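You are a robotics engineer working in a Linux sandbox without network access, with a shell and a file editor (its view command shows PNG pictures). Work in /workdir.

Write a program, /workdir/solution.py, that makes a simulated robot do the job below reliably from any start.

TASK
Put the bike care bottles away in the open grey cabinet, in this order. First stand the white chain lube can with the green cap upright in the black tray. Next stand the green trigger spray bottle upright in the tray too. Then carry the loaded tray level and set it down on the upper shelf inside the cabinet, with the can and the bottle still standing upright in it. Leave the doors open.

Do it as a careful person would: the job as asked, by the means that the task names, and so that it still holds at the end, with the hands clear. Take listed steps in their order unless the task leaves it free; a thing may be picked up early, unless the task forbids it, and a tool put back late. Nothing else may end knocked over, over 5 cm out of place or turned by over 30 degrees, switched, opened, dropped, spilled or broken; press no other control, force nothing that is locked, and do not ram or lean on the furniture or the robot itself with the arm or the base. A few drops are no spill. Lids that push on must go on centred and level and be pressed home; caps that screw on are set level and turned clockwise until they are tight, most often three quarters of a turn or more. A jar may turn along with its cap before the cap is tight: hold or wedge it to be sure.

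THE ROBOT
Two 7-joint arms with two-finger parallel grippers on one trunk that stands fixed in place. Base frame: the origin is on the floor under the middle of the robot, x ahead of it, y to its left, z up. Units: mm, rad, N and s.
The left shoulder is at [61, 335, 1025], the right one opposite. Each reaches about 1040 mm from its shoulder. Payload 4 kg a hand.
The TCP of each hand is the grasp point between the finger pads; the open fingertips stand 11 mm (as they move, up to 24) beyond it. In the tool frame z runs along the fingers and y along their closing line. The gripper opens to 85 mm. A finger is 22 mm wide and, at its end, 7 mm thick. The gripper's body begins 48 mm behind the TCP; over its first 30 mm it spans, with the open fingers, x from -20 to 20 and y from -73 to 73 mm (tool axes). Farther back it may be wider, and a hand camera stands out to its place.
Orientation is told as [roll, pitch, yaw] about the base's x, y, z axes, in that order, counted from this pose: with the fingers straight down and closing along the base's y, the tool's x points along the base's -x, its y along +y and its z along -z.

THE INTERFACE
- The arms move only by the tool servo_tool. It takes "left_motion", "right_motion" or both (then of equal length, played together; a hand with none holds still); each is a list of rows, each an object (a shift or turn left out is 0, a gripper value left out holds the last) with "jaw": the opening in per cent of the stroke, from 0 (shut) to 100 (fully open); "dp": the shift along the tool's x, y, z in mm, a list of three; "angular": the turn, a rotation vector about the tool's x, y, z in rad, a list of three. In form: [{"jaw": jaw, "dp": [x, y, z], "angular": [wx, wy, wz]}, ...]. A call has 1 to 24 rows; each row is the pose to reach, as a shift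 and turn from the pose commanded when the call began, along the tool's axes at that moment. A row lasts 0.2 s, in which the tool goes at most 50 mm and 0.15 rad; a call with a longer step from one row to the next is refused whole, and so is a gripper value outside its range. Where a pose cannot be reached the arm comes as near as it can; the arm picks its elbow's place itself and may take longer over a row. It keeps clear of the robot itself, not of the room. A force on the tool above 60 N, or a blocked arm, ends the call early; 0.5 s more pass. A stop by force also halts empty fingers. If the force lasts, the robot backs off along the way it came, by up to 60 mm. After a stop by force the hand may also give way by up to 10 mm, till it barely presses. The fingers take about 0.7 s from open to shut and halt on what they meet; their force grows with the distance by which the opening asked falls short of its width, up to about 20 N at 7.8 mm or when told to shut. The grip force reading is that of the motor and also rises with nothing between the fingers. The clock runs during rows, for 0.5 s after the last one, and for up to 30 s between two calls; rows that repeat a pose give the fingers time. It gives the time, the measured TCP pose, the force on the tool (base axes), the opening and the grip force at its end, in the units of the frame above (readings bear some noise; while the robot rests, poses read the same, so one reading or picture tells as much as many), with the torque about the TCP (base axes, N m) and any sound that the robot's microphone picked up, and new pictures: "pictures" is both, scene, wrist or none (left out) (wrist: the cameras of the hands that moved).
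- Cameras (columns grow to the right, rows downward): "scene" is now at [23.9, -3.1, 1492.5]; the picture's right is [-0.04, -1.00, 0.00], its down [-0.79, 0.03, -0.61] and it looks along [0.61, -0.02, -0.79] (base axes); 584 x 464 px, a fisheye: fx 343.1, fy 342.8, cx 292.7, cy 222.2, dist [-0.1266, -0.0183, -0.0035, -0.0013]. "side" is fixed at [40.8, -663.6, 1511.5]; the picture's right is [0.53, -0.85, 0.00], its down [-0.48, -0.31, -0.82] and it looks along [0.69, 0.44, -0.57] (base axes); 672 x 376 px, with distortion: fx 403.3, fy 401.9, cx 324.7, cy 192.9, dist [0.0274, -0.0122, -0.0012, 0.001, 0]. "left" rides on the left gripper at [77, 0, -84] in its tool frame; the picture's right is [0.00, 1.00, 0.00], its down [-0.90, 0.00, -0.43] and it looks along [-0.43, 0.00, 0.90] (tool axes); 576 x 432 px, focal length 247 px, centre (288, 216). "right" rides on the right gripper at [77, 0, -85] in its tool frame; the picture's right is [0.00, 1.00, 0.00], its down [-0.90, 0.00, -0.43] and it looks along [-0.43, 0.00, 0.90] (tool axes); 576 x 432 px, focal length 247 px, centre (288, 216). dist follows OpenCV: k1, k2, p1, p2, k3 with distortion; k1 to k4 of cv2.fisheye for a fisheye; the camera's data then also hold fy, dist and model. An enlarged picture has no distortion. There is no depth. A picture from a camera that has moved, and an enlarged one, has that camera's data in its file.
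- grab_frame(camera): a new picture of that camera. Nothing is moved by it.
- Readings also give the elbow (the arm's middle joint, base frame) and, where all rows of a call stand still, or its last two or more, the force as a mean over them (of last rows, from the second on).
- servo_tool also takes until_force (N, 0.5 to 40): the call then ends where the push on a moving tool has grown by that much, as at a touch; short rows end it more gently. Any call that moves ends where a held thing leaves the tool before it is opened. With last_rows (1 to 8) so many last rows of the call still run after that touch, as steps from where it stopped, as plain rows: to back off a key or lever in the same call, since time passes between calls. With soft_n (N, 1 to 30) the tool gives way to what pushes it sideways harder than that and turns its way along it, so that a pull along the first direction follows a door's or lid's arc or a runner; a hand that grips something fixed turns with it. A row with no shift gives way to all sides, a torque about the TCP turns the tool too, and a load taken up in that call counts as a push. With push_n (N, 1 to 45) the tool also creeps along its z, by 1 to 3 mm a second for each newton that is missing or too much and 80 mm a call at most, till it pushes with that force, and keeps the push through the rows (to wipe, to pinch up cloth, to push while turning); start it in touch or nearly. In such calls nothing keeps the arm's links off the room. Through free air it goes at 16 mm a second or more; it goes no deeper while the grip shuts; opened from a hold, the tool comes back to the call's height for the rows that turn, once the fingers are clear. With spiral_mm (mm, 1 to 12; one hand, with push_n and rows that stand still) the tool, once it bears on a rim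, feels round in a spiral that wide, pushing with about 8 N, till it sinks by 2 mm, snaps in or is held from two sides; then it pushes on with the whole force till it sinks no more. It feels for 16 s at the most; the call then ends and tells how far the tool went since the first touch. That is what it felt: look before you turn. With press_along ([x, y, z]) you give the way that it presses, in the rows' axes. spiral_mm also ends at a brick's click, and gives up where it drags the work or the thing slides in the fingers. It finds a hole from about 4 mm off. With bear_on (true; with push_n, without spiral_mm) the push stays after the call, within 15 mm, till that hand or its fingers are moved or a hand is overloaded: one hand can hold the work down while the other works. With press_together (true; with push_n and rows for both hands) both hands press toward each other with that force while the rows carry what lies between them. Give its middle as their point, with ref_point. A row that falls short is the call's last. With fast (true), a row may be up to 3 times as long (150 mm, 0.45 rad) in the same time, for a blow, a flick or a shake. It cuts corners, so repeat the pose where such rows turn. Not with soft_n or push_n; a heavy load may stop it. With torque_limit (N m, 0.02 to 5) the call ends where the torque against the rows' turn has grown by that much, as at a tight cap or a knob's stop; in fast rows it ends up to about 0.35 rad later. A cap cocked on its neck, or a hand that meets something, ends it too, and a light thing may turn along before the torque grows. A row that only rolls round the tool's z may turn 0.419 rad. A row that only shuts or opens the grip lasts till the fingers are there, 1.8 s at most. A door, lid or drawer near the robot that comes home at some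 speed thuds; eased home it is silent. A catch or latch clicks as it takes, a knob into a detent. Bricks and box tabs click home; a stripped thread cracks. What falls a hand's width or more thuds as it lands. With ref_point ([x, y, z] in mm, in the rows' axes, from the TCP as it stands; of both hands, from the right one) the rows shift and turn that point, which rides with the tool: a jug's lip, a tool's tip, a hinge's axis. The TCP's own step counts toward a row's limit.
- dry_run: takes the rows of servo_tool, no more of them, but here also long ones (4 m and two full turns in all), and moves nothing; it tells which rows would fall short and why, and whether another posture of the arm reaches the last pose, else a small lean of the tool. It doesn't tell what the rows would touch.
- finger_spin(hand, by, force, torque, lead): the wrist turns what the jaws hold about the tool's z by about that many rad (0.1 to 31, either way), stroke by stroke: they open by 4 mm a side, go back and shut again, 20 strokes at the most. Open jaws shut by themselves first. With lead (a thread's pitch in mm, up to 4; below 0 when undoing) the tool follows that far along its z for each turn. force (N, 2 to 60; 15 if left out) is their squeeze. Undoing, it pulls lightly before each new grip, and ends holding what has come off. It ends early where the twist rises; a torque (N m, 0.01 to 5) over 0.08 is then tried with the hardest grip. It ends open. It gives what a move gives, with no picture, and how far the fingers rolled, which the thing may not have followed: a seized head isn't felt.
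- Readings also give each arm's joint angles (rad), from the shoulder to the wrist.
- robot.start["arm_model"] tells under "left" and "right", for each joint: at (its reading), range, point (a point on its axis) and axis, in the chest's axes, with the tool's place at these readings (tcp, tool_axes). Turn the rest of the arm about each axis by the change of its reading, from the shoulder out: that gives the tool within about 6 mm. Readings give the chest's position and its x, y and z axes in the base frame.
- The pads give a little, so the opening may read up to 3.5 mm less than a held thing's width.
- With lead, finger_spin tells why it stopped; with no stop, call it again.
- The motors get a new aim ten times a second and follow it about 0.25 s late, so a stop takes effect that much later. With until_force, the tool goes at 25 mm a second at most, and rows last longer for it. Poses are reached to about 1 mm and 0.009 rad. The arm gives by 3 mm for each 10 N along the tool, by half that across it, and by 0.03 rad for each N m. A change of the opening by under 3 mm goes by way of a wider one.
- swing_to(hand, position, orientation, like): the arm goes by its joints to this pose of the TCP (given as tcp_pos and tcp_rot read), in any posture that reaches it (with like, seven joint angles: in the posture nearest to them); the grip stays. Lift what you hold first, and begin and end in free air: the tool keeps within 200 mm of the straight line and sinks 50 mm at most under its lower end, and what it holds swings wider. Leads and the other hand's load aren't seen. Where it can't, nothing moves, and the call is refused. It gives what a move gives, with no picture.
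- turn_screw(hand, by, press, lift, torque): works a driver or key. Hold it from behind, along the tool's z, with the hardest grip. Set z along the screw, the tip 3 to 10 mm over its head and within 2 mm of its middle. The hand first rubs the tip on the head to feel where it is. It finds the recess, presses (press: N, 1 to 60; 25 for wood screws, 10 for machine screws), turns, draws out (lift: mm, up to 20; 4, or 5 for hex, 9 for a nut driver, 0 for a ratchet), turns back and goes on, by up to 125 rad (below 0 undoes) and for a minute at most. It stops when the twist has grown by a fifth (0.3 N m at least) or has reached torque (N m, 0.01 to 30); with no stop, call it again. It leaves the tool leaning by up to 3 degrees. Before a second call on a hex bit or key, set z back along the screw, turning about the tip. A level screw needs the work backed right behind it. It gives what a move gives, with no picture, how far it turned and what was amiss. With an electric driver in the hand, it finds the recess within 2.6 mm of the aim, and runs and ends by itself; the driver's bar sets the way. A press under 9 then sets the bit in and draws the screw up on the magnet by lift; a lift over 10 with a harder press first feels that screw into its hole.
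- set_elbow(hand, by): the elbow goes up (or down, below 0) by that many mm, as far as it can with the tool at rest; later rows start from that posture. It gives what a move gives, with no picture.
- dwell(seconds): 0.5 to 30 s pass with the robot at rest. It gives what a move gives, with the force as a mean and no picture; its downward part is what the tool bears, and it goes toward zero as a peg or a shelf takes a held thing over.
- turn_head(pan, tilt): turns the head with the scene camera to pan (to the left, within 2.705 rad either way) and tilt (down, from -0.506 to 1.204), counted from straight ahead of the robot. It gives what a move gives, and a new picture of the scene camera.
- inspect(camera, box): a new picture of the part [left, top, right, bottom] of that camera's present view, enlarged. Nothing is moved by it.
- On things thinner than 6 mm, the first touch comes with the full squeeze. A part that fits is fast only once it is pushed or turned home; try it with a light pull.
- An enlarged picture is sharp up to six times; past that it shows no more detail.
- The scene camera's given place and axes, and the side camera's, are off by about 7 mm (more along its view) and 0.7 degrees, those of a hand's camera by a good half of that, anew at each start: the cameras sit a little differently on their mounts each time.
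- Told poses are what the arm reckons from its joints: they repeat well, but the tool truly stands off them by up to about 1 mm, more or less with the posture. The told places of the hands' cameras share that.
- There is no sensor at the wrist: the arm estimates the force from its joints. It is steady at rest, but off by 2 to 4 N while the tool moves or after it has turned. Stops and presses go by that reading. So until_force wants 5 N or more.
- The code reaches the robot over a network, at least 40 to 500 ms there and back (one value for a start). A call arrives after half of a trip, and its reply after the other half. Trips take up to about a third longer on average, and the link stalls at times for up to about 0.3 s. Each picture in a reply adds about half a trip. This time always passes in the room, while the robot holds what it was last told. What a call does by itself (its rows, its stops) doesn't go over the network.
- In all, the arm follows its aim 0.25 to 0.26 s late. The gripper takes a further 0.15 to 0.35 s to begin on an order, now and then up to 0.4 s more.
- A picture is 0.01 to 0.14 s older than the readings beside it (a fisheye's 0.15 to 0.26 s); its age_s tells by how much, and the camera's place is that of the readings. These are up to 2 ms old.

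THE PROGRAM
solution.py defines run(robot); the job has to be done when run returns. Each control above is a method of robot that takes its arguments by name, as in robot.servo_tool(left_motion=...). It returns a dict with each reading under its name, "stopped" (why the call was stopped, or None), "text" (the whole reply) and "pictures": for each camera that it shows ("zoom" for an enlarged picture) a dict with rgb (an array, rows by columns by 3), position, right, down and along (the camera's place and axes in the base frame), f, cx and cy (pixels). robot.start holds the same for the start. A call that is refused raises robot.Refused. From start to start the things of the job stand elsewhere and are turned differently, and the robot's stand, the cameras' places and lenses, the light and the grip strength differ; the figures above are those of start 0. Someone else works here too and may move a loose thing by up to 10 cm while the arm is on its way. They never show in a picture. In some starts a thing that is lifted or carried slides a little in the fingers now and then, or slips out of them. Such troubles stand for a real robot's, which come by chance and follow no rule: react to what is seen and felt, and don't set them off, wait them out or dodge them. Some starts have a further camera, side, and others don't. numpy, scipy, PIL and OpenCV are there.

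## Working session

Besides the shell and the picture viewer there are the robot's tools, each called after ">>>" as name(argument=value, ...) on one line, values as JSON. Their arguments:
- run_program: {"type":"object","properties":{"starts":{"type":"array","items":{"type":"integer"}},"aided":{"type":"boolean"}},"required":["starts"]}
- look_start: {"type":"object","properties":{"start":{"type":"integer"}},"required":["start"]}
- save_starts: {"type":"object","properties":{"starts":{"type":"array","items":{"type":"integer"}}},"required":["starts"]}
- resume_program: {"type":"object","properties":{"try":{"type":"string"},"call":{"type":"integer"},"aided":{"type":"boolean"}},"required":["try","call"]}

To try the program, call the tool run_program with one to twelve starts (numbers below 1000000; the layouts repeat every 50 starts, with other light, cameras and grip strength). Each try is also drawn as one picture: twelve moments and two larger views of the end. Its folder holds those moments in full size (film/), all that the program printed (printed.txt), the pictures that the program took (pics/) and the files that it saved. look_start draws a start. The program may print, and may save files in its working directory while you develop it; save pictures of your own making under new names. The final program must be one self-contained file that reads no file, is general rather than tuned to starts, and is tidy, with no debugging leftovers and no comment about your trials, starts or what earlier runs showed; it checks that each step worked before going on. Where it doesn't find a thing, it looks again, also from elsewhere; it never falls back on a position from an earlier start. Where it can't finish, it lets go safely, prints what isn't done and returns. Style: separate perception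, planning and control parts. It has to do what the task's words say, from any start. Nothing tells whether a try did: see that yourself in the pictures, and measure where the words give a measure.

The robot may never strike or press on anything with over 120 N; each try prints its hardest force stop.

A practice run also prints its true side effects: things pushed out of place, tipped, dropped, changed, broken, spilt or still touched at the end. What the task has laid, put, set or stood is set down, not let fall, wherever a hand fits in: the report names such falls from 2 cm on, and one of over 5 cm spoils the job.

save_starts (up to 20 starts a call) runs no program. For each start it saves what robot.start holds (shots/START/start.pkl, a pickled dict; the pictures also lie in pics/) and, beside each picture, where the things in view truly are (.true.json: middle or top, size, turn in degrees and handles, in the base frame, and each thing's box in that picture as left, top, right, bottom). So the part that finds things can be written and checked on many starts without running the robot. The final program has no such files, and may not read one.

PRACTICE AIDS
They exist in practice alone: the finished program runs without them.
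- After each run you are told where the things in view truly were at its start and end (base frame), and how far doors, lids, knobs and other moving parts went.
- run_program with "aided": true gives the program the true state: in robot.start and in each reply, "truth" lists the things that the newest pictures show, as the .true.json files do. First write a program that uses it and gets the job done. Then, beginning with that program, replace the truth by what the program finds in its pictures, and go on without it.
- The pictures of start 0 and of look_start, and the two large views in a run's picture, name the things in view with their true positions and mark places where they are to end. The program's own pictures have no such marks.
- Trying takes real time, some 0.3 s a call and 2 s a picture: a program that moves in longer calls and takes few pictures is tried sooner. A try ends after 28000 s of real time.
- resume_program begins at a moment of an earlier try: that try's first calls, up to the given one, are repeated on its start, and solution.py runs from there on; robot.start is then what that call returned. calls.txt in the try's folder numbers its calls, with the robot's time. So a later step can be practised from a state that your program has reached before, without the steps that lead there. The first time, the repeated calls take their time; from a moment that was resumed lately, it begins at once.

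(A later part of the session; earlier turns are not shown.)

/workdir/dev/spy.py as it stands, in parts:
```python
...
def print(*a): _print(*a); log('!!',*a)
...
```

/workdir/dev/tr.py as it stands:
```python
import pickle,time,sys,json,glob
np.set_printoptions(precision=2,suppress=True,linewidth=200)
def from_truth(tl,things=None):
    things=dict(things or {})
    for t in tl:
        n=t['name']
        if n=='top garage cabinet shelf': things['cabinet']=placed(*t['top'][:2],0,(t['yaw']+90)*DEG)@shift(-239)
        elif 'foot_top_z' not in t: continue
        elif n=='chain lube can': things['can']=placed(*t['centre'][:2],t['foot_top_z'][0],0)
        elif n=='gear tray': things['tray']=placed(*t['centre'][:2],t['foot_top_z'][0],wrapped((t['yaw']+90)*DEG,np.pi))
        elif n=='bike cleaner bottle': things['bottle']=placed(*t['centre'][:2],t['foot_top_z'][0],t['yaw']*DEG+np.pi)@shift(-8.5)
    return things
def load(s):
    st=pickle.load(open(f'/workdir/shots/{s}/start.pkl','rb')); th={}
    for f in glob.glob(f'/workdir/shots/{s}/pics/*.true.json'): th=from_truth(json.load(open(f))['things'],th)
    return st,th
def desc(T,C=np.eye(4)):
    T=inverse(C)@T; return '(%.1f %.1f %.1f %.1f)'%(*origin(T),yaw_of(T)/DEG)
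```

```bash
cd /workdir && cat src/d_control.py; cat src/a_head.py
```

```text
# ======================================================================================
# Control
# ======================================================================================

STEADY, GENTLE, CREEP = 24.0, 12.0, 2.5     # mm in one row of the servo
TURN_PER_MM, MAX_ROWS = 0.0035, 24


def eased(count):
    """Fractions of a move for this many rows, which begin and end slowly."""
    row = np.arange(count)
    speed = np.minimum(np.minimum(row + 1, count - row) / 3, 1)
    return np.cumsum(speed) / speed.sum()


class Driver:
    """Moves the robot and keeps its latest readings."""

    def __init__(self, robot):
        self.robot = robot
        self.readings = dict(robot.start)
        self.arms = {side: Arm(robot.start, side) for side in SIDES}
        self.aims = {side: self.pose(side) for side in SIDES}       # the commanded poses, from which rows count

    def call(self, control, **arguments):
        try:
            reply = getattr(self.robot, control)(**arguments)
        except self.robot.Refused as reason:
            raise Refusal(f"{control} was refused ({reason})") from reason
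        self.readings.update(reply)
        return reply

    def pose(self, side):
        rotation = Rotation.from_euler("xyz", self.readings[f"{side}_tcp_rot"]).as_matrix()
        return from_parts(self.readings[f"{side}_tcp_pos"], rotation @ TOOL_DOWN)

    def joints(self, side):
        return np.array(self.readings[f"{side}_joint angles"])

    def opening(self, side):
        return float(np.clip(self.readings[f"{side}_grip_width"], 0, STROKE))

    def set_jaws(self, openings):
        """Open or shut the hands; an opening of 0 grips with the full force."""
        self.call("servo_tool", **{f"{side}_motion": [{"jaw": min(100 * opening / STROKE, 100.0)}]
                                   for side, opening in openings.items()})
        for side, opening in openings.items():
            if opening:                                     # a free hand stands where it is commanded to
                self.aims[side] = self.pose(side)

    def servo(self, aims, until_force):
        """Play rows that command these poses. Returns why they were stopped, if they were."""
        arguments = {"until_force": until_force} if until_force else {}
        for side, poses in aims.items():
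            steps = inverse(self.aims[side]) @ poses
            arguments[f"{side}_motion"] = [{"dp": move.tolist(), "angular": spin.tolist()}
                                           for move, spin in zip(origin(steps), rotation_vector(steps))]
        stopped = self.call("servo_tool", **arguments)["stopped"]
        missed = max(gap(self.pose(side), poses[-1])[0] for side, poses in aims.items())
        if missed > 18 and not stopped:
            stopped = f"it fell {missed:.0f} mm short"
        for side, poses in aims.items():
            self.aims[side] = self.pose(side) if stopped else poses[-1]
        return stopped

    def glide(self, paths, pace, until_force=None):
        """Servo the hands together through their tool poses. Tells whether a touch stopped them."""
        gives = {side: inverse(self.pose(side)) @ self.aims[side] for side in paths}
        poses = np.stack([np.array([self.pose(side), *path]) @ gives[side] for side, path in paths.items()], 1)
        distance, spin = gap(poses[:-1], poses[1:])
        marks = np.append(0, np.cumsum(np.maximum(distance, spin / TURN_PER_MM).max(1) / pace + 1e-6))
        calls = int(np.ceil(marks[-1] / (MAX_ROWS - 2)))
        share = marks[-1] / calls
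        for done in range(calls):
            places = np.interp((done + eased(int(np.ceil(share)) + 2)) * share, marks, np.arange(len(marks)))
            pieces = np.minimum(places.astype(int), len(marks) - 2)
            stops = np.stack([between(poses[i], poses[i + 1], place - i) for i, place in zip(pieces, places)], 1)
            stopped = self.servo(dict(zip(paths, stops)), until_force)
            if stopped and until_force:
                return True
            if stopped:
                raise Setback(f"a move ended early ({stopped})")
        return False

    def swing(self, side, postures):
        """Go by the joints through these postures, in pieces along which the tool stays near a line."""
        arm = self.arms[side]
        pending = list(postures)
        while pending:
            start, goal = self.joints(side), pending[0]
            tools = arm.forward(np.linspace(start, goal, 12))[0]
            bow = origin(tools) - np.linspace(origin(tools[0]), origin(tools[-1]), 12)
            if length(bow).max() < 70 and bow[:, 2].min() > -20 and self.swing_once(side, tools[-1], goal):
                pending.pop(0)
            elif length(goal - start) > 0.3 and len(pending) < 12:
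                halts = start + np.array([0.5, 0.4, 0.6, 0.3, 0.7])[:, None] * (goal - start)
                pending.insert(0, halts[sureness(halts).argmax()])
            else:
                raise Setback("the arm finds no way to swing")

    def swing_once(self, side, tool, joints):
        orientation = Rotation.from_matrix(tool[:3, :3] @ TOOL_DOWN).as_euler("xyz")
        try:
            reply = self.call("swing_to", hand=side, position=origin(tool).tolist(),
                              orientation=orientation.tolist(), like=joints.tolist())
        except Refusal:
            return False
        self.aims[side] = self.pose(side) if reply["stopped"] else tool
        if reply["stopped"] or length(self.joints(side) - joints) > 0.5:
            raise Setback(f"a swing went astray ({reply['stopped']})")
        return True
"""Stand the lube can and the spray bottle in the tray, then carry the tray to the upper shelf.

The empty tray is first set lengthwise near the front of the cabinet's top. The can goes into its
far half and the bottle into its near half, and the hands pinch its long walls for the carry;
where there is no room for both, one hand carries it alone.

Parts: shapes, perception, planning, control, job. Units are mm, rad and N; a pose is a 4 x 4
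matrix in the base frame, and most geometry works on whole stacks of poses at once.
"""
import contextlib
import itertools
from collections import namedtuple

import cv2
import numpy as np
from scipy.spatial.transform import Rotation

# ======================================================================================
# Geometry and the shapes of things
# ======================================================================================

SIDES = ("left", "right")
DEG = np.pi / 180
STROKE = 85.0
TOOL_DOWN = np.diag([-1.0, 1.0, -1.0])      # the tool's axes at orientation [0, 0, 0]

# Cabinet frame: on the floor under the middle of the top's front edge, x into the cabinet.
TOP_Z, TOP_THICK, TOP_DEPTH, TOP_HALF = 900.0, 19.0, 450.0, 375.0
SHELF_Z, SHELF_FRONT, SHELF_HALF = 482.0, 32.0, 345.0
DOOR_HINGE, DOOR_WIDTH, DOOR_SPLAY, DOOR_Z = (-8.0, 345.0), 335.0, 15 * DEG, 878.0

# Frames of the loose things: the middle of the foot, z up. The tray's x runs along its long
# side; the bottle's x points the way of its nozzle.
TRAY_HALF, TRAY_HEIGHT, TRAY_FLOOR = (101.0, 86.0), 34.0, 4.0
TRAY_WALL, WALL_SLOPE = (92.0, 77.0), 7.5 * DEG       # where the walls are pinched, and their lean
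CAN_RADIUS, CAN_HEIGHT, CAP_Z = 33.0, 176.0, 130.0
BOTTLE_HEIGHT = 225.0
WEIGHT = {"can": 4.0, "bottle": 5.5, "tray": 2.2}
LOAD = ("can", "bottle")                              # what goes into the tray, in this order
FLOOR_HALF = (88.0, 73.0)                             # of the tray


class Failure(Exception):
    """The job cannot be taken any further."""


class Setback(Exception):
    """A step went wrong; the job goes on from what is seen next."""


class Refusal(Setback):
    """The robot refused a call, and nothing has moved."""


def shift(x=0.0, y=0.0, z=0.0):
    x, y, z = np.broadcast_arrays(x, y, z)
    pose = np.tile(np.eye(4), x.shape + (1, 1))
    pose[..., :3, 3] = np.stack([x, y, z], -1)
    return pose


def turn(axis, angle):
    """Rotation about the axis 'x', 'y' or 'z'."""
    angle = np.asarray(angle, float)
    i, j = {"x": (1, 2), "y": (2, 0), "z": (0, 1)}[axis]
    pose = np.tile(np.eye(4), angle.shape + (1, 1))
    pose[..., i, i] = pose[..., j, j] = np.cos(angle)
    pose[..., j, i], pose[..., i, j] = np.sin(angle), -np.sin(angle)
    return pose


def placed(x, y, z, yaw=0.0):
    return shift(x, y, z) @ turn("z", yaw)


def from_parts(position, rotation):
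    pose = shift(*np.moveaxis(np.asarray(position, float), -1, 0))
    pose[..., :3, :3] = rotation
    return pose


def inverse(pose):
    return np.linalg.inv(pose)


def origin(pose):
    return pose[..., :3, 3]


def yaw_of(pose):
    return np.arctan2(pose[..., 1, 0], pose[..., 0, 0])


def tilt_of(pose):
    return np.arccos(np.clip(pose[..., 2, 2], -1, 1))


def wrapped(angle, period=2 * np.pi):
    return (angle + period / 2) % period - period / 2


def length(vector):
    return np.linalg.norm(vector, axis=-1)


def unit(vector):
    return vector / (length(vector)[..., None] + 1e-12)


def carried(pose, points):
    """Points (P, 3) of the pose's frame, in the outer frame."""
    return np.asarray(points, float) @ np.swapaxes(pose[..., :3, :3], -1, -2) + pose[..., None, :3, 3]


def rotation_vector(pose):
    rotations = Rotation.from_matrix(pose[..., :3, :3].reshape(-1, 3, 3))
    return rotations.as_rotvec().reshape(pose.shape[:-2] + (3,))


def displacement(move, spin):
    """The pose that is shifted by move and turned by the rotation vector spin."""
    spin = np.asarray(spin, float)
    matrices = Rotation.from_rotvec(spin.reshape(-1, 3)).as_matrix()
    return from_parts(move, matrices.reshape(spin.shape[:-1] + (3, 3)))


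def gap(a, b):
    """The distance and the angle between two poses."""
    step = inverse(a) @ b
    return length(origin(step)), length(rotation_vector(step))


def between(a, b, fractions):
    """Poses at these fractions of the straight way from a to b, along a new first axis."""
    step = inverse(a) @ b
    return a @ displacement(np.multiply.outer(fractions, origin(step)),
                            np.multiply.outer(fractions, rotation_vector(step)))


def raised(pose, height):
    return shift(0, 0, height) @ pose


def at_height(pose, height):
    return raised(pose, height - pose[..., 2, 3])


def either_way(pose):
    """A standing thing as it is, and turned end for end."""
    return pose @ turn("z", np.array([0, np.pi]))


def pointing(azimuth, dip):
    """The tool's fingers toward an azimuth, dip below level, with its camera on top."""
    return turn("z", azimuth) @ turn("y", np.pi / 2 + np.asarray(dip)) @ turn("z", np.pi)


def grid(*axes):
    """Every combination of the values, as one flat array for each axis."""
    return [a.ravel() for a in np.meshgrid(*axes, indexing="ij")]


def best_first(scores, count):
    return np.argsort(-scores, kind="stable")[:count]


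def prism(frame, x, y, z, radius=0.0):
    """A box over these ranges of a frame, its upright edges rounded: (pose, half sizes, radius)."""
    ranges = np.array([x, y, z], float)
    return frame @ shift(*ranges.mean(1)), np.abs(ranges[:, 1] - ranges[:, 0]) / 2, radius


def ground_under(pose):
    """The height of the top or of the shelf, whichever a thing is over."""
    return TOP_Z if pose[2, 3] > TOP_Z - 100 else SHELF_Z


def door_frame(sign):
    """A door's hinge in the cabinet frame, x along the door; sign is +1 for the left one."""
    return placed(DOOR_HINGE[0], sign * DOOR_HINGE[1], 0, np.pi - sign * DOOR_SPLAY)


def furniture_prisms(cabinet):
    """The cabinet, the wall behind it and the room that the tool chest beside it takes up."""
    depth, width = (0, TOP_DEPTH), (-TOP_HALF, TOP_HALF)
    prisms = [prism(cabinet, depth, width, (TOP_Z - TOP_THICK, TOP_Z)),
              prism(cabinet, (SHELF_FRONT, TOP_DEPTH), width, (0, SHELF_Z)),
              prism(cabinet, (TOP_DEPTH + 15, 900), (-2000, 2000), (0, 2500)),
              prism(cabinet, (-50, TOP_DEPTH), (465, 1250), (0, 965)),
              prism(cabinet, (160, 345), (575, 765), (965, 1235))]
    for sign in (1, -1):
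        prisms.append(prism(cabinet, depth, (sign * (SHELF_HALF + 5), sign * TOP_HALF), (0, TOP_Z)))
        prisms.append(prism(cabinet @ door_frame(sign), (0, DOOR_WIDTH), (-12, 12), (0, DOOR_Z + 2)))
    return prisms


def thing_prisms(name, pose):
    if name == "tray":
        x, y = TRAY_HALF
        return [prism(pose, (-x, x), (-y, y), (0, TRAY_HEIGHT), 10)]
    if name == "can":
        span = (-CAN_RADIUS, CAN_RADIUS)
        return [prism(pose, span, span, (0, CAN_HEIGHT), CAN_RADIUS)]
    return [prism(pose, (-40, 40), (-26, 26), (0, 105), 24),
            prism(pose, (-29, 29), (-21, 21), (105, 135), 20),
            prism(pose, (-16, 48), (-16, 16), (135, 190), 14),
            prism(pose, (-41, 58), (-12, 12), (181, BOTTLE_HEIGHT))]


def thing_balls(name):
    """Balls (x, y, z, radius) that fill a thing, in its own frame."""
    if name == "tray":
        x, y = np.array(TRAY_HALF) - 15
        ring = [(u * x, v * y) for u in np.linspace(-1, 1, 7) for v in np.linspace(-1, 1, 6)
                if max(abs(u), abs(v)) == 1]
        return np.array([(u, v, 17, 17) for u, v in ring])
    if name == "can":
        return np.array([(0, 0, z, CAN_RADIUS) for z in (33, 70, 107, 144)])
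    return np.array([(x, 0, z, 26) for x in (-14, 14) for z in (26, 55, 82)]
                    + [(0, 0, 120, 23), (0, 0, 160, 17), (41, 0, 170, 12)]
                    + [(x, 0, 208, 17) for x in (-25, 0, 22, 44)], float)


def foot_balls(name):
    balls = thing_balls(name)
    return balls[balls[:, 2] < 40]


def fingertip_reach(opening):
    """How far the fingertips stand beyond the TCP at an opening."""
    return 24 - 57 * (1 - np.sqrt(1 - ((opening / 2 - 5) / 57) ** 2))


def hand_balls(opening):
    """Balls (x, y, z, radius) that fill the gripper and its cameras, in the tool frame."""
    tip, half = fingertip_reach(opening), opening / 2
    knee = np.array([half + 19, tip - 48, 16])
    knuckle = np.array([53 + opening / 12, -68 - opening / 3, 15])
    finger = [(half + 6, tip - 11, 12), (half + 8, tip - 30, 14), knee, (knee + knuckle) / 2, knuckle]
    balls = [(0, sign * y, z, r) for y, z, r in finger for sign in (1, -1)]
    balls += [(0, 0, -70, 22), (0, 24, -86, 24), (0, -24, -86, 24), (0, 0, -122, 39),
              (84, 0, -103, 20), (55, 0, -115, 12), (-43, 0, -97, 17), (-43, 0, -116, 17)]
    balls += [(60, y, -159, 23) for y in (-28, 0, 28)]
    return np.array(balls, float)


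class Arm:
    """Kinematics of one arm. Joint angles come in stacks (..., 7)."""

    def __init__(self, start, side):
        model = start["arm_model"][side]
        chest = from_parts(start["chest position"], np.array(start["chest axes"]).T)
        self.reading = np.array(model["at"])
        self.low, self.high = np.array(model["range"]).T
        self.points = carried(chest, model["point"])
        self.axes = unit(np.array(model["axis"]) @ chest[:3, :3].T)
        tool_axes = Rotation.from_matrix(np.array(model["tool_axes"]).T).as_matrix()
        self.tool = chest @ from_parts(model["tcp"], tool_axes)
        self.twists = np.zeros((7, 4, 4))
        self.twists[:, :3, :3] = np.cross(np.eye(3), self.axes[:, None])
        self.twists[:, :3, 3] = np.cross(self.points, self.axes)
        self.upright, points, axes = self.forward(np.zeros(7))
        self.roll_signs = np.sign(axes[::2, 2])
        self.shoulder = np.append(points[0, :2], points[1, 2])
        self.upper, self.fore, self.hand = np.diff(np.append(points[1::2, 2], self.upright[2, 3]))

    def forward(self, joints):
        """The tool's pose, and a point on each joint's axis with its direction."""
        change = (np.asarray(joints) - self.reading)[..., None, None]
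        frames = np.eye(4) + np.sin(change) * self.twists + (1 - np.cos(change)) * (self.twists @ self.twists)
        for i in range(1, 7):
            frames[..., i, :, :] = frames[..., i - 1, :, :] @ frames[..., i, :, :]
        turns = frames[..., :3, :3]
        points = (turns @ self.points[..., None])[..., 0] + origin(frames)
        return frames[..., 6, :, :] @ self.tool, points, (turns @ self.axes[..., None])[..., 0]

    def track(self, joints, target, rounds):
        """The least change of the joints that meets the target, and whether it does."""
        for remaining in range(rounds, -1, -1):
            tool, points, axes = self.forward(joints)
            spin = np.cross(tool[..., :3, :3], target[..., :3, :3], axis=-2).sum(-1) / 2
            error = np.concatenate([(origin(target) - origin(tool)) / 300, spin], -1)
            if not remaining:
                return joints, length(error) < 0.005
            columns = np.concatenate([np.cross(axes, origin(tool)[..., None, :] - points) / 300, axes], -1)
            gram = np.swapaxes(columns, -1, -2) @ columns + 1e-3 * np.eye(6)
            step = (columns @ np.linalg.solve(gram, error[..., None]))[..., 0]
            joints = np.clip(joints + np.clip(step, -0.4, 0.4), self.low, self.high)

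    def wrist_reach(self, tool):
        """The vector from the shoulder to the wrist."""
        return origin(tool) - self.hand * tool[..., :3, 2] - self.shoulder

    def postures(self, targets, swivels=np.arange(-100, 101, 20) * DEG):
        """Postures for a stack of targets: the index of each one's target, and its joints."""
        reach = length(self.wrist_reach(targets))
        within = np.flatnonzero((reach > 200) & (reach < self.upper + self.fore - 3))
        index, swivel, flip = grid(within, swivels, [1, -1])
        wrist, reach = self.wrist_reach(targets)[index], reach[index, None]
        line = wrist / reach
        across = unit(np.cross(line, [0, 0, 1]))
        out = np.cos(swivel)[:, None] * np.cross(across, line) + np.sin(swivel)[:, None] * across
        along = (self.upper ** 2 - self.fore ** 2 + reach ** 2) / (2 * reach)
        elbow = along * line + np.sqrt(self.upper ** 2 - along ** 2) * out
        upper, fore = unit(elbow), unit(wrist - elbow)
        bend_axis = unit(np.cross(upper, fore))
        shoulder_turn = np.stack([np.cross(bend_axis, upper), bend_axis, upper], -1)
        fore_turn = np.stack([np.cross(bend_axis, fore), bend_axis, fore], -1)
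        wrist_turn = np.swapaxes(fore_turn, 1, 2) @ targets[index, :3, :3] @ self.upright[:3, :3].T
        joints = np.column_stack([*self.roll_pitch_roll(shoulder_turn, 1), np.arccos((upper * fore).sum(1)),
                                  *self.roll_pitch_roll(wrist_turn, flip)])
        joints[:, ::2] *= self.roll_signs
        keep = self.slack(joints) > 0
        joints, met = self.track(joints[keep], targets[index[keep]], 4)
        return index[keep][met], joints[met]

    @staticmethod
    def roll_pitch_roll(matrix, sign):
        """Angles about z, y and z that make up the rotation, the middle one with this sign."""
        return (np.arctan2(sign * matrix[:, 1, 2], sign * matrix[:, 0, 2]),
                sign * np.arccos(np.clip(matrix[:, 2, 2], -1, 1)),
                np.arctan2(sign * matrix[:, 2, 1], -sign * matrix[:, 2, 0]))

    def slack(self, joints):
        """How far the posture is from the nearest joint limit, or from a stretched elbow."""
        room = np.minimum(joints - self.low, self.high - joints).min(-1)
        return np.minimum(room, joints[..., 3] - 0.22)

    def shoulder_torque(self, joints, load):
        """The torque (N m) with which the shoulder holds up the arm and a load in the hand."""
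        tool, points, axes = self.forward(joints)
        weights = ((19.4, points[..., 3, :]), (19.9, points[..., 5, :]), (10.4 + load, origin(tool)))
        moment = sum(weight * (place - self.shoulder) for weight, place in weights)
        return np.abs(np.cross(moment, axes[..., 1, :])[..., 2]) / 1000

    def balls(self, joints, opening):
        """Centres and radii of balls that fill the arm, from the upper arm out to the hand."""
        tool, points, _ = self.forward(joints)
        weights = np.zeros((len(LINK_BALLS), 7))
        for row, (joint, fraction, _) in zip(weights, LINK_BALLS):
            row[joint], row[min(joint + 2, 6)] = 1 - fraction, fraction
        hand = hand_balls(opening)
        return (np.concatenate([weights @ points, carried(tool, hand[:, :3])], -2),
                np.concatenate([[radius for _, _, radius in LINK_BALLS], hand[:, 3]]))


def sureness(joints):
    """How surely a swing ends in a posture: 1 at best, 0 where two axes line up or the upper arm leans far back."""
    shoulder, wrist = joints[..., 1], joints[..., 5]
    return np.minimum(np.min([np.abs(shoulder) / 0.2, np.abs(wrist) / 0.42, (shoulder + 0.62) / 0.15], 0), 1.0)


# Balls along the links: the joint that a link starts at, the fraction of its length, the radius.
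LINK_BALLS = ([(1, f, 50) for f in (0.2, 0.35, 0.5, 0.65, 0.8)] + [(1, 0.92, 58), (3, 0.0, 60)]
              + [(3, f, r) for f, r in ((0.17, 54), (0.34, 46), (0.5, 42), (0.66, 42), (0.83, 48))]
              + [(5, f, r) for f, r in ((0.0, 52), (0.22, 46), (0.45, 41), (0.68, 40), (0.9, 40))])
UPPER_ARM_BALLS, FINGER_BALLS = 7, 10
```

```bash
cd /workdir && ls runs/054_start213 runs/054_start213/pics | head -40; sed -n 195,240p runs/054_start213/calls.txt | cut -c1-260; cat dev/resume.py; cat mkr.sh; cat dev/r7.py; cat dev/spy.py
```

```text
runs/054_start213:
calls.txt
film
film.png
pics
printed.txt
solution.py

runs/054_start213/pics:
000_left.json
000_left.png
000_right.json
000_right.png
000_scene.json
000_scene.png
000_side.json
000_side.png
001_scene.json
001_scene.png
002_zoom.json
002_zoom.png
003_left.json
003_left.png
004_right.json
004_right.png
010_zoom.json
010_zoom.png
011_left.json
011_left.png
012_right.json
012_right.png
016_zoom.json
016_zoom.png
017_left.json
017_left.png
018_right.json
018_right.png
020_zoom.json
020_zoom.png
021_left.json
195 255.5 s servo_tool
196 258.0 s swing_to
197 260.7 s swing_to
198 262.3 s swing_to
199 264.3 s swing_to
200 267.3 s swing_to
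201 267.4 s inspect
202 267.6 s grab_frame
203 267.7 s grab_frame
204 270.1 s swing_to
205 270.2 s inspect
206 270.3 s grab_frame
207 270.5 s grab_frame
208 272.2 s swing_to
209 272.3 s inspect
210 272.5 s grab_frame
211 272.6 s grab_frame
212 275.2 s servo_tool
213 275.3 s inspect
214 275.4 s grab_frame
215 275.6 s grab_frame
216 277.4 s servo_tool
217 277.5 s inspect
218 277.6 s grab_frame
219 277.8 s grab_frame
220 279.4 s servo_tool
221 280.8 s servo_tool
222 280.8 s inspect
223 281.0 s grab_frame
224 281.1 s grab_frame
225 285.6 s servo_tool
226 285.7 s inspect
227 285.9 s grab_frame
228 286.0 s grab_frame
229 290.1 s servo_tool
230 290.1 s inspect
231 290.3 s grab_frame
232 290.4 s grab_frame
233 293.2 s servo_tool
234 294.7 s servo_tool
235 294.8 s inspect
236 294.9 s grab_frame
237 295.6 s grab_frame
238 296.1 s inspect
239 296.3 s grab_frame
240 296.4 s grab_frame
# dev: rebuild the Job in a resumed run
exec(open('/workdir/dev/tr.py').read().replace('def desc(','def desc1('))
def rd(RUN,k): return pickle.load(open(f'/workdir/runs/{RUN}/look{k:03d}.pkl','rb'))
def rebuilt(robot,RUN):
    st=load(int(RUN.split('start')[-1])%50)[0]
    looks=[rd(RUN,k+1) for k in range(len(glob.glob(f'/workdir/runs/{RUN}/look*.pkl')))]
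    for k in ('arm_model','chest position','chest axes'): robot.start[k]=st[k]
    if 't' not in robot.start:
        r=robot.dwell(seconds=0.5); robot.start.update({k:v for k,v in r.items() if k not in('chest position','chest axes')})
    k=max(i for i,l in enumerate(looks) if l['readings']['t']<=robot.start['t']+0.01)
    J=Job(robot); S=J.sight; r=looks[k]; b=looks[min(k+1,len(looks)-1)]['before']
    S.things.update(r['after']); S.clutter=r['clutter']; S.mounts.update(b['mounts']); S.pads_found=b['pads']; S.covariance=b['cov']; S.known={**S.mounts,**S.things}
    S.views={'scene':View('scene',{**r['pics']['scene'],'rgb':cv2.imdecode(r['pics']['scene']['rgb'],1)},S.mounts)}; S.aim_head()
    return J
def watch(J):
    call=J.driver.call; C=J.things['cabinet']
    servo=J.driver.servo
    def sv(aims,u):
        st=servo(aims,u); r=J.driver.readings; th=from_truth(r.get('truth') or [])
        o=[]
        for s in SIDES:
            e=pose_error(J.driver.aims[s],J.driver.pose(s)); o.append('%s e%.1f/%.0f w%.1f F%s'%(s[0],length(e[:3]),1000*length(e[3:]),r[s+'_grip_width'],np.array(r[s+'_contact_force']).round(0)))
        if 'tray' in th:
            t=[x for x in r['truth'] if x['name']=='gear tray' and 'foot_top_z' in x][0]; T=at_height(th['tray'],t['centre'][2]-17)
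            o+=[desc(T,C),'h%.0f'%(t['foot_top_z'][1]-t['foot_top_z'][0])]+[origin(inverse(T)@J.driver.pose(s)).round(0) for s in SIDES]
            cs={x['name']:np.array(x['centre']) for x in r['truth'] if 'foot_top_z' in x and length(np.array(x['centre'])-origin(T))<250}
            if 'lid' in cs: o+=['lid',carried(inverse(T),[cs['lid']])[0].round(0)]
        if len(J.holds)==2: o+=['d',(origin(J.driver.pose('left')@inverse(J.holds['left']))-origin(J.driver.pose('right')@inverse(J.holds['right']))).round(0)]
        log('t%.1f'%r['t'],*o,(st or '')[:40]); return st
    J.driver.servo=sv
def inhand(J,ref={}):
    """hand positions in the true (tilted) tray frame"""
    r=J.driver.readings; tr=r.get('truth') or []; th=from_truth(tr)
    if 'tray' not in th: return None
    t=[x for x in tr if x['name']=='gear tray' and 'foot_top_z' in x][0]; T=at_height(th['tray'],t['centre'][2]-17)
    lid=[np.array(x['centre']) for x in tr if x['name']=='lid' and length(np.array(x['centre'])-origin(T))<250]
    if not lid: return None
    l=carried(inverse(T),lid)[0]; ref.setdefault('l',l); d=(l-ref['l'])/140
    T=T@shift(0,0,17)@turn('y',d[0])@turn('x',-d[1])@shift(0,0,-17)
    return np.array([origin(inverse(T)@J.driver.pose(s)) for s in SIDES]),d[:2]/DEG,T
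def line(J,tag=''):
    h=inhand(J); r=J.driver.readings
    if h: log(tag,'t%.1f'%r['t'],desc(h[2],J.things['cabinet'])[:-4],'pr',h[1].round(0),*['%s w%.1f F%s'%(p.round(0),r[s+'_grip_width'],np.array(r[s+'_contact_force']).round(0)) for s,p in zip(SIDES,h[0])])
def watch2(J,always=False):
    call=J.driver.call; last=[None]
    def c(control,**k):
        r=call(control,**k); h=inhand(J)
        if h and control in('servo_tool','dwell') and len(J.holds)==2 and (always or last[0] is None or np.abs(h[0]-last[0]).max()>2.4 or r.get('stopped')): line(J,control[:2]); last[0]=h[0]
        return r
    J.driver.call=c; inhand(J)
#!/bin/bash
cd /workdir; ./build.sh solution.py src/a_head.py src/b_sight.py src/c_plan.py src/d_control.py src/e_job.py dev/spy.py dev/resume.py $1
def run(robot):
    t=robot.start.get('t',0)
    J=rebuilt(robot,'049_start177'); D=J.driver; J.carriers=CARRIERS[0]; C=J.things['cabinet']; J.place=C@placed(105,60,TOP_Z,0)
    J.held='tray'; J.ajar={'left':34.}; J.holds={'left':inverse(J.things['tray'])@D.pose('left')}; J.parked={'right'}
    if D.readings['t']<100:
        for _ in range(MAX_TRIES):
            if J.bring('tray','left',either_way(J.place)):
                felt=J.touch_down(); J.check_hold(); print('felt',felt,desc(J.things['tray'],C))
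                if J.stands(felt): J.release(75.); break
    else:
        J.let_go()
    J.survey(); print(J.held,J.tray_in_place(),desc(J.things['tray'],C))
# dev only: records looks and logs
import pickle,time
np.set_printoptions(precision=1,suppress=True,linewidth=200)
def desc(T,C=np.eye(4)):
    T=inverse(C)@T; return '(%.0f %.0f %.0f %.0f t%.0f)'%(*origin(T),yaw_of(T)/DEG,tilt_of(T)/DEG)
LOG=[]
def log(*a):
    open('log.txt','a').write(' '.join(map(str,a))+'\n')
_digest=Sight.digest
def digest(self,pictures,held):
    d=self.driver; guess=dict(self.things); t=time.process_time()
    before=dict(known=dict(self.known),cov=self.covariance.copy(),mounts=dict(self.mounts),pads=set(self.pads_found))
    _digest(self,pictures,held); LOG.append(0); C=self.things['cabinet']
    pics={c:{**p,'rgb':cv2.imencode('.jpg',p['rgb'],[cv2.IMWRITE_JPEG_QUALITY,97,cv2.IMWRITE_JPEG_SAMPLING_FACTOR,cv2.IMWRITE_JPEG_SAMPLING_FACTOR_444])[1]} for c,p in pictures.items()}
    pickle.dump(dict(pics=pics,guess=guess,after=dict(self.things),held=list(held),before=before,clutter=self.clutter,readings={k:v for k,v in d.readings.items() if k not in('pictures','text','truth')}),open('look%03d.pkl'%len(LOG),'wb'))
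    log('%3d t%.0f %.1fs'%(len(LOG),d.readings['t'],time.process_time()-t),'w %.0f %.0f'%(d.opening('left'),d.opening('right')),*['%s%s%s %.2f'%(n[:3],'*' if n in held else '',desc(self.things[n],C if n!='cabinet' else np.eye(4)),self.support(n)) for n in self.things])
Sight.digest=digest
def wrap(cls,name,show=lambda a,r:''):
    f=getattr(cls,name)
    def g(self,*a,**k):
        if cls is Job: log('>',name,*[x for x in a if isinstance(x,str)])
        t=time.process_time(); r=f(self,*a,**k)
        if cls is not Job: log('  ',name,'%.1fs'%(time.process_time()-t),show(self,a,r))
        return r
    setattr(cls,name,g)
for n in('survey','move','set_aside','take','carry_tray','let_go','withdraw','release','bear'): wrap(Job,n)
wrap(Planner,'loading_place',lambda s,a,r: (desc(r[0],s.cabinet),r[1]))
wrap(Planner,'carry',lambda s,a,r: r and ('%.2f'%r.route.comfort,desc(r.route.poses[-1],s.cabinet)))
wrap(Planner,'transfer',lambda s,a,r: r and (a[0],r[0].side,'%.2f'%r[1].comfort))
_print=print
def print(*a): _print(*a); log('!!',*a)
_check=Job.check_hold
def check(self):
    r=_check(self)
    if abs(r)>4: print('   slid',self.held,'%.0f'%r,'look',len(LOG))
    return r
Job.check_hold=check
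_call=Driver.call
def call(self,control,**k):
    j0={s:self.joints(s) for s in SIDES}
    r=_call(self,control,**k)
    if control=='swing_to':
        j=self.joints(k['hand']); e=length(j-np.array(k['like']))
        open('swings.txt','a').write(' '.join('%.3f'%x for x in [e,*j0[k['hand']],*k['like'],*j])+'\n')
        if e>0.2 or r.get('stopped'): log('   swing off %.2f'%e,k['hand'],'from',np.round(j0[k['hand']],2).tolist(),'like',np.round(k['like'],2).tolist(),'got',np.round(j,2).tolist(),r['text'][:300].replace('\n',' | '))
    if r.get('stopped') and k.get('until_force')==SNAG_FORCE: print('   snag',len(LOG),r['stopped'][11:60])
    if r.get('stopped') and not k.get('until_force'): log('   stopped',control,r['stopped'])
    if 'thud' in r['text'] or 'sound' in r['text']: log('   sound',[l for l in r['text'].split('\n') if 'thud' in l or 'sound' in l])
    return r
Driver.call=call
```

```bash
cd /workdir && cat > solution.py <<'EOF'
import pickle
def run(robot):
    r=dict(robot.start)
    r.update(robot.dwell(seconds=0.5))
    print({k:v for k,v in r.items() if 'joint' in k or 'elbow' in k or 'tcp' in k or 'force' in k or k=='t'})
    print(robot.start.get('text'))
    pickle.dump({k:v for k,v in r.items() if k not in ('pictures',)},open('state.pkl','wb'))
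EOF
```

```text
(no output)
```

>>> resume_program(try="054_start213", call=233)

```text
start 213: the program ran to its end; ended at 295 s after 1 calls; force stops 0; side effects: gear tray is still touched; pressed on the robot itself with the arm or base; picture: runs/055_start213/film.png
truly, at the start (base frame, mm): chain lube can middle [847.0, 205.0, 981.0], turned -64.0 degrees; gear tray top [700.0, -215.0, 903.0], turned 180.0 degrees; bike cleaner bottle middle [861.0, -205.0, 1012.0], turned 17.0 degrees; gear tray middle [700.0, -215.0, 917.0], turned 180.0 degrees; top garage cabinet shelf top [777.0, -120.0, 482.0], turned -90.0 degrees; grease remover jug middle [790.0, 550.0, 1094.0], turned -90.0 degrees; lid middle [790.0, 550.0, 1220.0], turned -90.0 degrees; top tool cabinet drawer middle [662.0, 750.0, 872.0], slid to 0.0 (shut 0.0, open 375.0); second tool cabinet drawer middle [662.0, 750.0, 779.0], slid to 0.0 (shut 0.0, open 375.0); microfibre cloth middle [760.0, 879.0, 963.0], its own corners [[929.0, 1044.0, 963.0], [605.0, 1046.0, 964.0], [597.0, 723.0, 963.0], [920.0, 721.0, 965.0]], 100% lying open; bike cleaner bottle trigger middle [832.0, -214.0, 1080.0], turned to -0.0 degrees (shut 0.0, open 20.0)
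truly, at the end (base frame, mm): chain lube can middle [558.0, -3.0, 616.0], turned -56.0 degrees; gear tray top [510.0, -6.0, 534.0], turned 95.0 degrees; bike cleaner bottle middle [466.0, -11.0, 647.0], turned 3.0 degrees; gear tray middle [509.0, -7.0, 548.0], turned 95.0 degrees; lid middle [558.0, -3.0, 689.0], turned -56.0 degrees; bike cleaner bottle trigger middle [435.0, -14.0, 715.0], turned to -0.0 degrees (shut 0.0, open 20.0); left garage cabinet door middle [369.0, 265.0, 470.0], turned to 105.0 degrees (shut 0.0, open 105.0); funnel middle [836.0, 58.0, 544.0], turned -96.0 degrees; masking tape middle [826.0, -224.0, 494.0], turned -88.0 degrees; right garage cabinet door middle [369.0, -506.0, 470.0], turned to 105.0 degrees (shut 0.0, open 105.0)
truly, parts that move: top tool cabinet drawer slides from 0 (shut) to 375 (open) mm: 0 at the start, 0 to 0 on the way, 0 at the end; second tool cabinet drawer slides from 0 (shut) to 375 (open) mm: 0 at the start, 0 to 0 on the way, 0 at the end; bike cleaner bottle trigger turns from 0 (shut) to 20 (open) degrees: -0 at the start, -0 to -0 on the way, -0 at the end; left garage cabinet door turns from 0 (shut) to 105 (open) degrees: 105 at the start, 105 to 105 on the way, 105 at the end; right garage cabinet door turns from 0 (shut) to 105 (open) degrees: 105 at the start, 105 to 105 on the way, 105 at the end
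{'t': 294.7, 'left_tcp_pos': [493.8, 74.2, 564.0], 'left_tcp_rot': [0.175, 0.684, -2.943], 'left_contact_force': [-1.5, -5.5, -0.9], 'left_finger_force': 37.4, 'left_joint angles': [0.726, 1.384, -0.084, 2.009, -0.602, -0.953, -0.321], 'left_elbow': [372.9, 59.9, 1103.0], 'right_tcp_pos': [508.8, -90.1, 562.1], 'right_tcp_rot': [-0.191, 0.632, 3.115], 'right_contact_force': [1.4, 9.4, -3.4], 'right_finger_force': 38.0, 'right_joint angles': [0.689, 1.368, 0.101, 2.054, -0.19, -0.899, -0.499], 'right_elbow': [382.1, -71.9, 1108.9], "left joints allow a turn about the tool's z of": [0.0, -4.014], "right joints allow a turn about the tool's z of": [4.363, 0.0], 'left_mean force': [-0.98, -6.11, -0.69], 'right_mean force': [2.12, 9.52, -5.13]}
t: 293.2
left_tcp_pos: [484.4, 75.0, 565.0]
left_tcp_rot: [0.209, 0.682, -2.924]
left_contact_force: [-0.8, -6.6, -1.2]
left_torque: [0.63, 0.22, -0.28]
left_grip_width: 5.1
left_finger_force: 38.5
left_joint angles: [0.723, 1.395, -0.094, 2.042, -0.567, -1.005, -0.37]
left_elbow: [374.1, 59.9, 1099.2]
right_tcp_pos: [499.9, -89.9, 561.8]
right_tcp_rot: [-0.211, 0.63, 3.114]
right_contact_force: [2.4, 10.9, -2.2]
right_torque: [-0.93, 0.27, -0.54]
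right_grip_width: 4.3
right_finger_force: 37.7
right_joint angles: [0.688, 1.379, 0.098, 2.08, -0.164, -0.944, -0.518]
right_elbow: [383.0, -72.0, 1104.1]
left joints allow a turn about the tool's z of: [0.0, -4.014]
right joints allow a turn about the tool's z of: [4.363, 0.0]
the left forearm leant on something, up to 83 N
chest position: [0.1, 0.2, 1024.8]
chest axes: [[1.0, 0.0, -0.0003], [0.0, 1.0, 0.0001], [0.0003, -0.0001, 1.0]]
head pan, tilt: [-0.209, 0.717]
hardest press of base, trunk or arm so far: 81 N
stops so far: 1
stopped in row 8 (right hand): the arm was blocked (forearm on the other arm); the commanded pose is now the measured one
```

>>> resume_program(try="054_start213", call=221)

```text
start 213: the program ran to its end; ended at 282 s after 1 calls; force stops 0; side effects: gear tray is still touched; picture: runs/056_start213/film.png
truly, at the start (base frame, mm): chain lube can middle [847.0, 205.0, 981.0], turned -64.0 degrees; gear tray top [700.0, -215.0, 903.0], turned 180.0 degrees; bike cleaner bottle middle [861.0, -205.0, 1012.0], turned 17.0 degrees; gear tray middle [700.0, -215.0, 917.0], turned 180.0 degrees; top garage cabinet shelf top [777.0, -120.0, 482.0], turned -90.0 degrees; grease remover jug middle [790.0, 550.0, 1094.0], turned -90.0 degrees; lid middle [790.0, 550.0, 1220.0], turned -90.0 degrees; top tool cabinet drawer middle [662.0, 750.0, 872.0], slid to 0.0 (shut 0.0, open 375.0); second tool cabinet drawer middle [662.0, 750.0, 779.0], slid to 0.0 (shut 0.0, open 375.0); microfibre cloth middle [760.0, 879.0, 963.0], its own corners [[929.0, 1044.0, 963.0], [605.0, 1046.0, 964.0], [597.0, 723.0, 963.0], [920.0, 721.0, 965.0]], 100% lying open; bike cleaner bottle trigger middle [832.0, -214.0, 1080.0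], turned to -0.0 degrees (shut 0.0, open 20.0)
truly, at the end (base frame, mm): chain lube can middle [690.0, -21.0, 999.0], turned -61.0 degrees; gear tray top [640.0, -21.0, 917.0], turned 90.0 degrees; bike cleaner bottle middle [598.0, -20.0, 1030.0], turned -2.0 degrees; gear tray middle [640.0, -21.0, 931.0], turned 90.0 degrees; top garage cabinet shelf top [777.0, -120.0, 482.0], turned -90.0 degrees; lid middle [690.0, -21.0, 1071.0], turned -61.0 degrees; bike cleaner bottle trigger middle [567.0, -19.0, 1098.0], turned to -0.0 degrees (shut 0.0, open 20.0)
truly, parts that move: top tool cabinet drawer slides from 0 (shut) to 375 (open) mm: 0 at the start, 0 to 0 on the way, 0 at the end; second tool cabinet drawer slides from 0 (shut) to 375 (open) mm: 0 at the start, 0 to 0 on the way, 0 at the end; bike cleaner bottle trigger turns from 0 (shut) to 20 (open) degrees: -0 at the start, -0 to -0 on the way, -0 at the end
{'t': 281.8, 'left_tcp_pos': [631.9, 61.8, 945.2], 'left_tcp_rot': [0.227, 0.696, -3.034], 'left_contact_force': [-0.7, 6.0, -2.1], 'left_finger_force': 38.6, 'left_joint angles': [0.075, 0.614, -0.686, 1.806, -1.635, -0.559, 1.332], 'left_elbow': [299.1, 318.9, 1371.2], 'right_tcp_pos': [631.9, -104.2, 945.6], 'right_tcp_rot': [-0.218, 0.625, 3.041], 'right_contact_force': [0.7, -1.7, -5.3], 'right_finger_force': 39.0, 'right_joint angles': [0.967, 0.565, 0.798, 1.84, 2.093, -0.363, -2.658], 'right_elbow': [196.0, -145.0, 1377.1], "left joints allow a turn about the tool's z of": [1.745, -5.585], "right joints allow a turn about the tool's z of": [0.524, -6.283], 'left_mean force': [-0.88, 6.18, -1.96], 'right_mean force': [1.03, -1.46, -5.21]}
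t: 280.8
left_tcp_pos: [631.8, 61.9, 945.0]
left_tcp_rot: [0.227, 0.696, -3.034]
left_contact_force: [-1.2, 6.5, -2.1]
left_torque: [0.47, 0.13, 0.38]
left_grip_width: 5.7
left_finger_force: 38.8
left_joint angles: [0.075, 0.616, -0.686, 1.806, -1.637, -0.559, 1.332]
left_elbow: [299.1, 318.9, 1371.2]
right_tcp_pos: [631.8, -104.1, 945.4]
right_tcp_rot: [-0.216, 0.625, 3.041]
right_contact_force: [1.2, -1.2, -5.4]
right_torque: [-0.97, 0.16, -1.03]
right_grip_width: 5.9
right_finger_force: 38.9
right_joint angles: [0.967, 0.567, 0.798, 1.84, 2.094, -0.363, -2.658]
right_elbow: [196.0, -145.0, 1377.1]
left joints allow a turn about the tool's z of: [1.745, -5.585]
right joints allow a turn about the tool's z of: [0.524, -6.283]
chest position: [0.1, 0.2, 1024.8]
chest axes: [[1.0, 0.0, -0.0002], [0.0, 1.0, 0.0], [0.0002, 0.0, 1.0]]
head pan, tilt: [-0.209, 0.717]
```

```bash
cd /workdir && cp dev/solution_054.py solution.py && cat dev/state.py; cat dev/tr.py | head -60; ls runs/054_start213/pics | tail -30; cat runs/054_start213/pics/224_left.json; cat runs/054_start213/printed.txt
```

```text
import sys,os; sys.path.insert(0,'/workdir')
from mont import mont
for f in ('src/a_head.py','dev/tr.py','src/b_sight.py','src/c_plan.py','src/d_control.py','src/e_job.py'): exec(compile(open('/workdir/'+f).read(),f,'exec'))
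class FakeRobot: pass
def state(d,k):
    r=pickle.load(open(f'/workdir/runs/{d}/look{k:03d}.pkl','rb')); R=FakeRobot(); R.start=load(int(d.split('start')[-1])%50)[0]
    J=Job(R); J.driver.readings.update(r['readings']); J.things.update(r['after']); S=J.sight; S.clutter=r['clutter']
    b=r['before']; S.mounts.update(b['mounts']); S.pads_found=b['pads']
    r['pictures']={c:{**p,'rgb':cv2.imdecode(p['rgb'],1)} for c,p in r['pics'].items()}
    return J,r
def redo(d,k):
    J,r=state(d,k); S=J.sight; S.things.clear(); S.things.update(r['guess']); S.known=r['before']['known']; S.covariance=r['before']['cov']
    S.digest(r['pictures'],r['held']); return J,r
exec('def overlay'+open('/workdir/dev/replay.py').read().split('def overlay')[1].split('def err')[0])
import pickle,time,sys,json,glob
np.set_printoptions(precision=2,suppress=True,linewidth=200)
def from_truth(tl,things=None):
    things=dict(things or {})
    for t in tl:
        n=t['name']
        if n=='top garage cabinet shelf': things['cabinet']=placed(*t['top'][:2],0,(t['yaw']+90)*DEG)@shift(-239)
        elif 'foot_top_z' not in t: continue
        elif n=='chain lube can': things['can']=placed(*t['centre'][:2],t['foot_top_z'][0],0)
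        elif n=='gear tray': things['tray']=placed(*t['centre'][:2],t['foot_top_z'][0],wrapped((t['yaw']+90)*DEG,np.pi))
        elif n=='bike cleaner bottle': things['bottle']=placed(*t['centre'][:2],t['foot_top_z'][0],t['yaw']*DEG+np.pi)@shift(-8.5)
    return things
def load(s):
    st=pickle.load(open(f'/workdir/shots/{s}/start.pkl','rb')); th={}
    for f in glob.glob(f'/workdir/shots/{s}/pics/*.true.json'): th=from_truth(json.load(open(f))['things'],th)
    return st,th
def desc(T,C=np.eye(4)):
    T=inverse(C)@T; return '(%.1f %.1f %.1f %.1f)'%(*origin(T),yaw_of(T)/DEG)
267_zoom.json
267_zoom.png
268_left.json
268_left.png
269_right.json
269_right.png
270_zoom.json
270_zoom.png
271_left.json
271_left.png
272_right.json
272_right.png
273_zoom.json
273_zoom.png
274_left.json
274_left.png
275_right.json
275_right.png
276_zoom.json
276_zoom.png
277_left.json
277_left.png
278_right.json
278_right.png
279_zoom.json
279_zoom.png
280_left.json
280_left.png
281_right.json
281_right.png
The carry is broken off: a move ended early (stopped in row 8 (right hand): the arm was blocked (forearm on the other arm); the commanded pose is now the measured one).
Setback: a move ended early (stopped in row 1 (left hand): the arm was blocked (forearm on the other arm); the commanded pose is now the measured one).
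Stopping: the tray cannot be set down.
Not done: the tray is not seen on the shelf.cat: runs/054_start213/pics/224_left.json: No such file or directory
```

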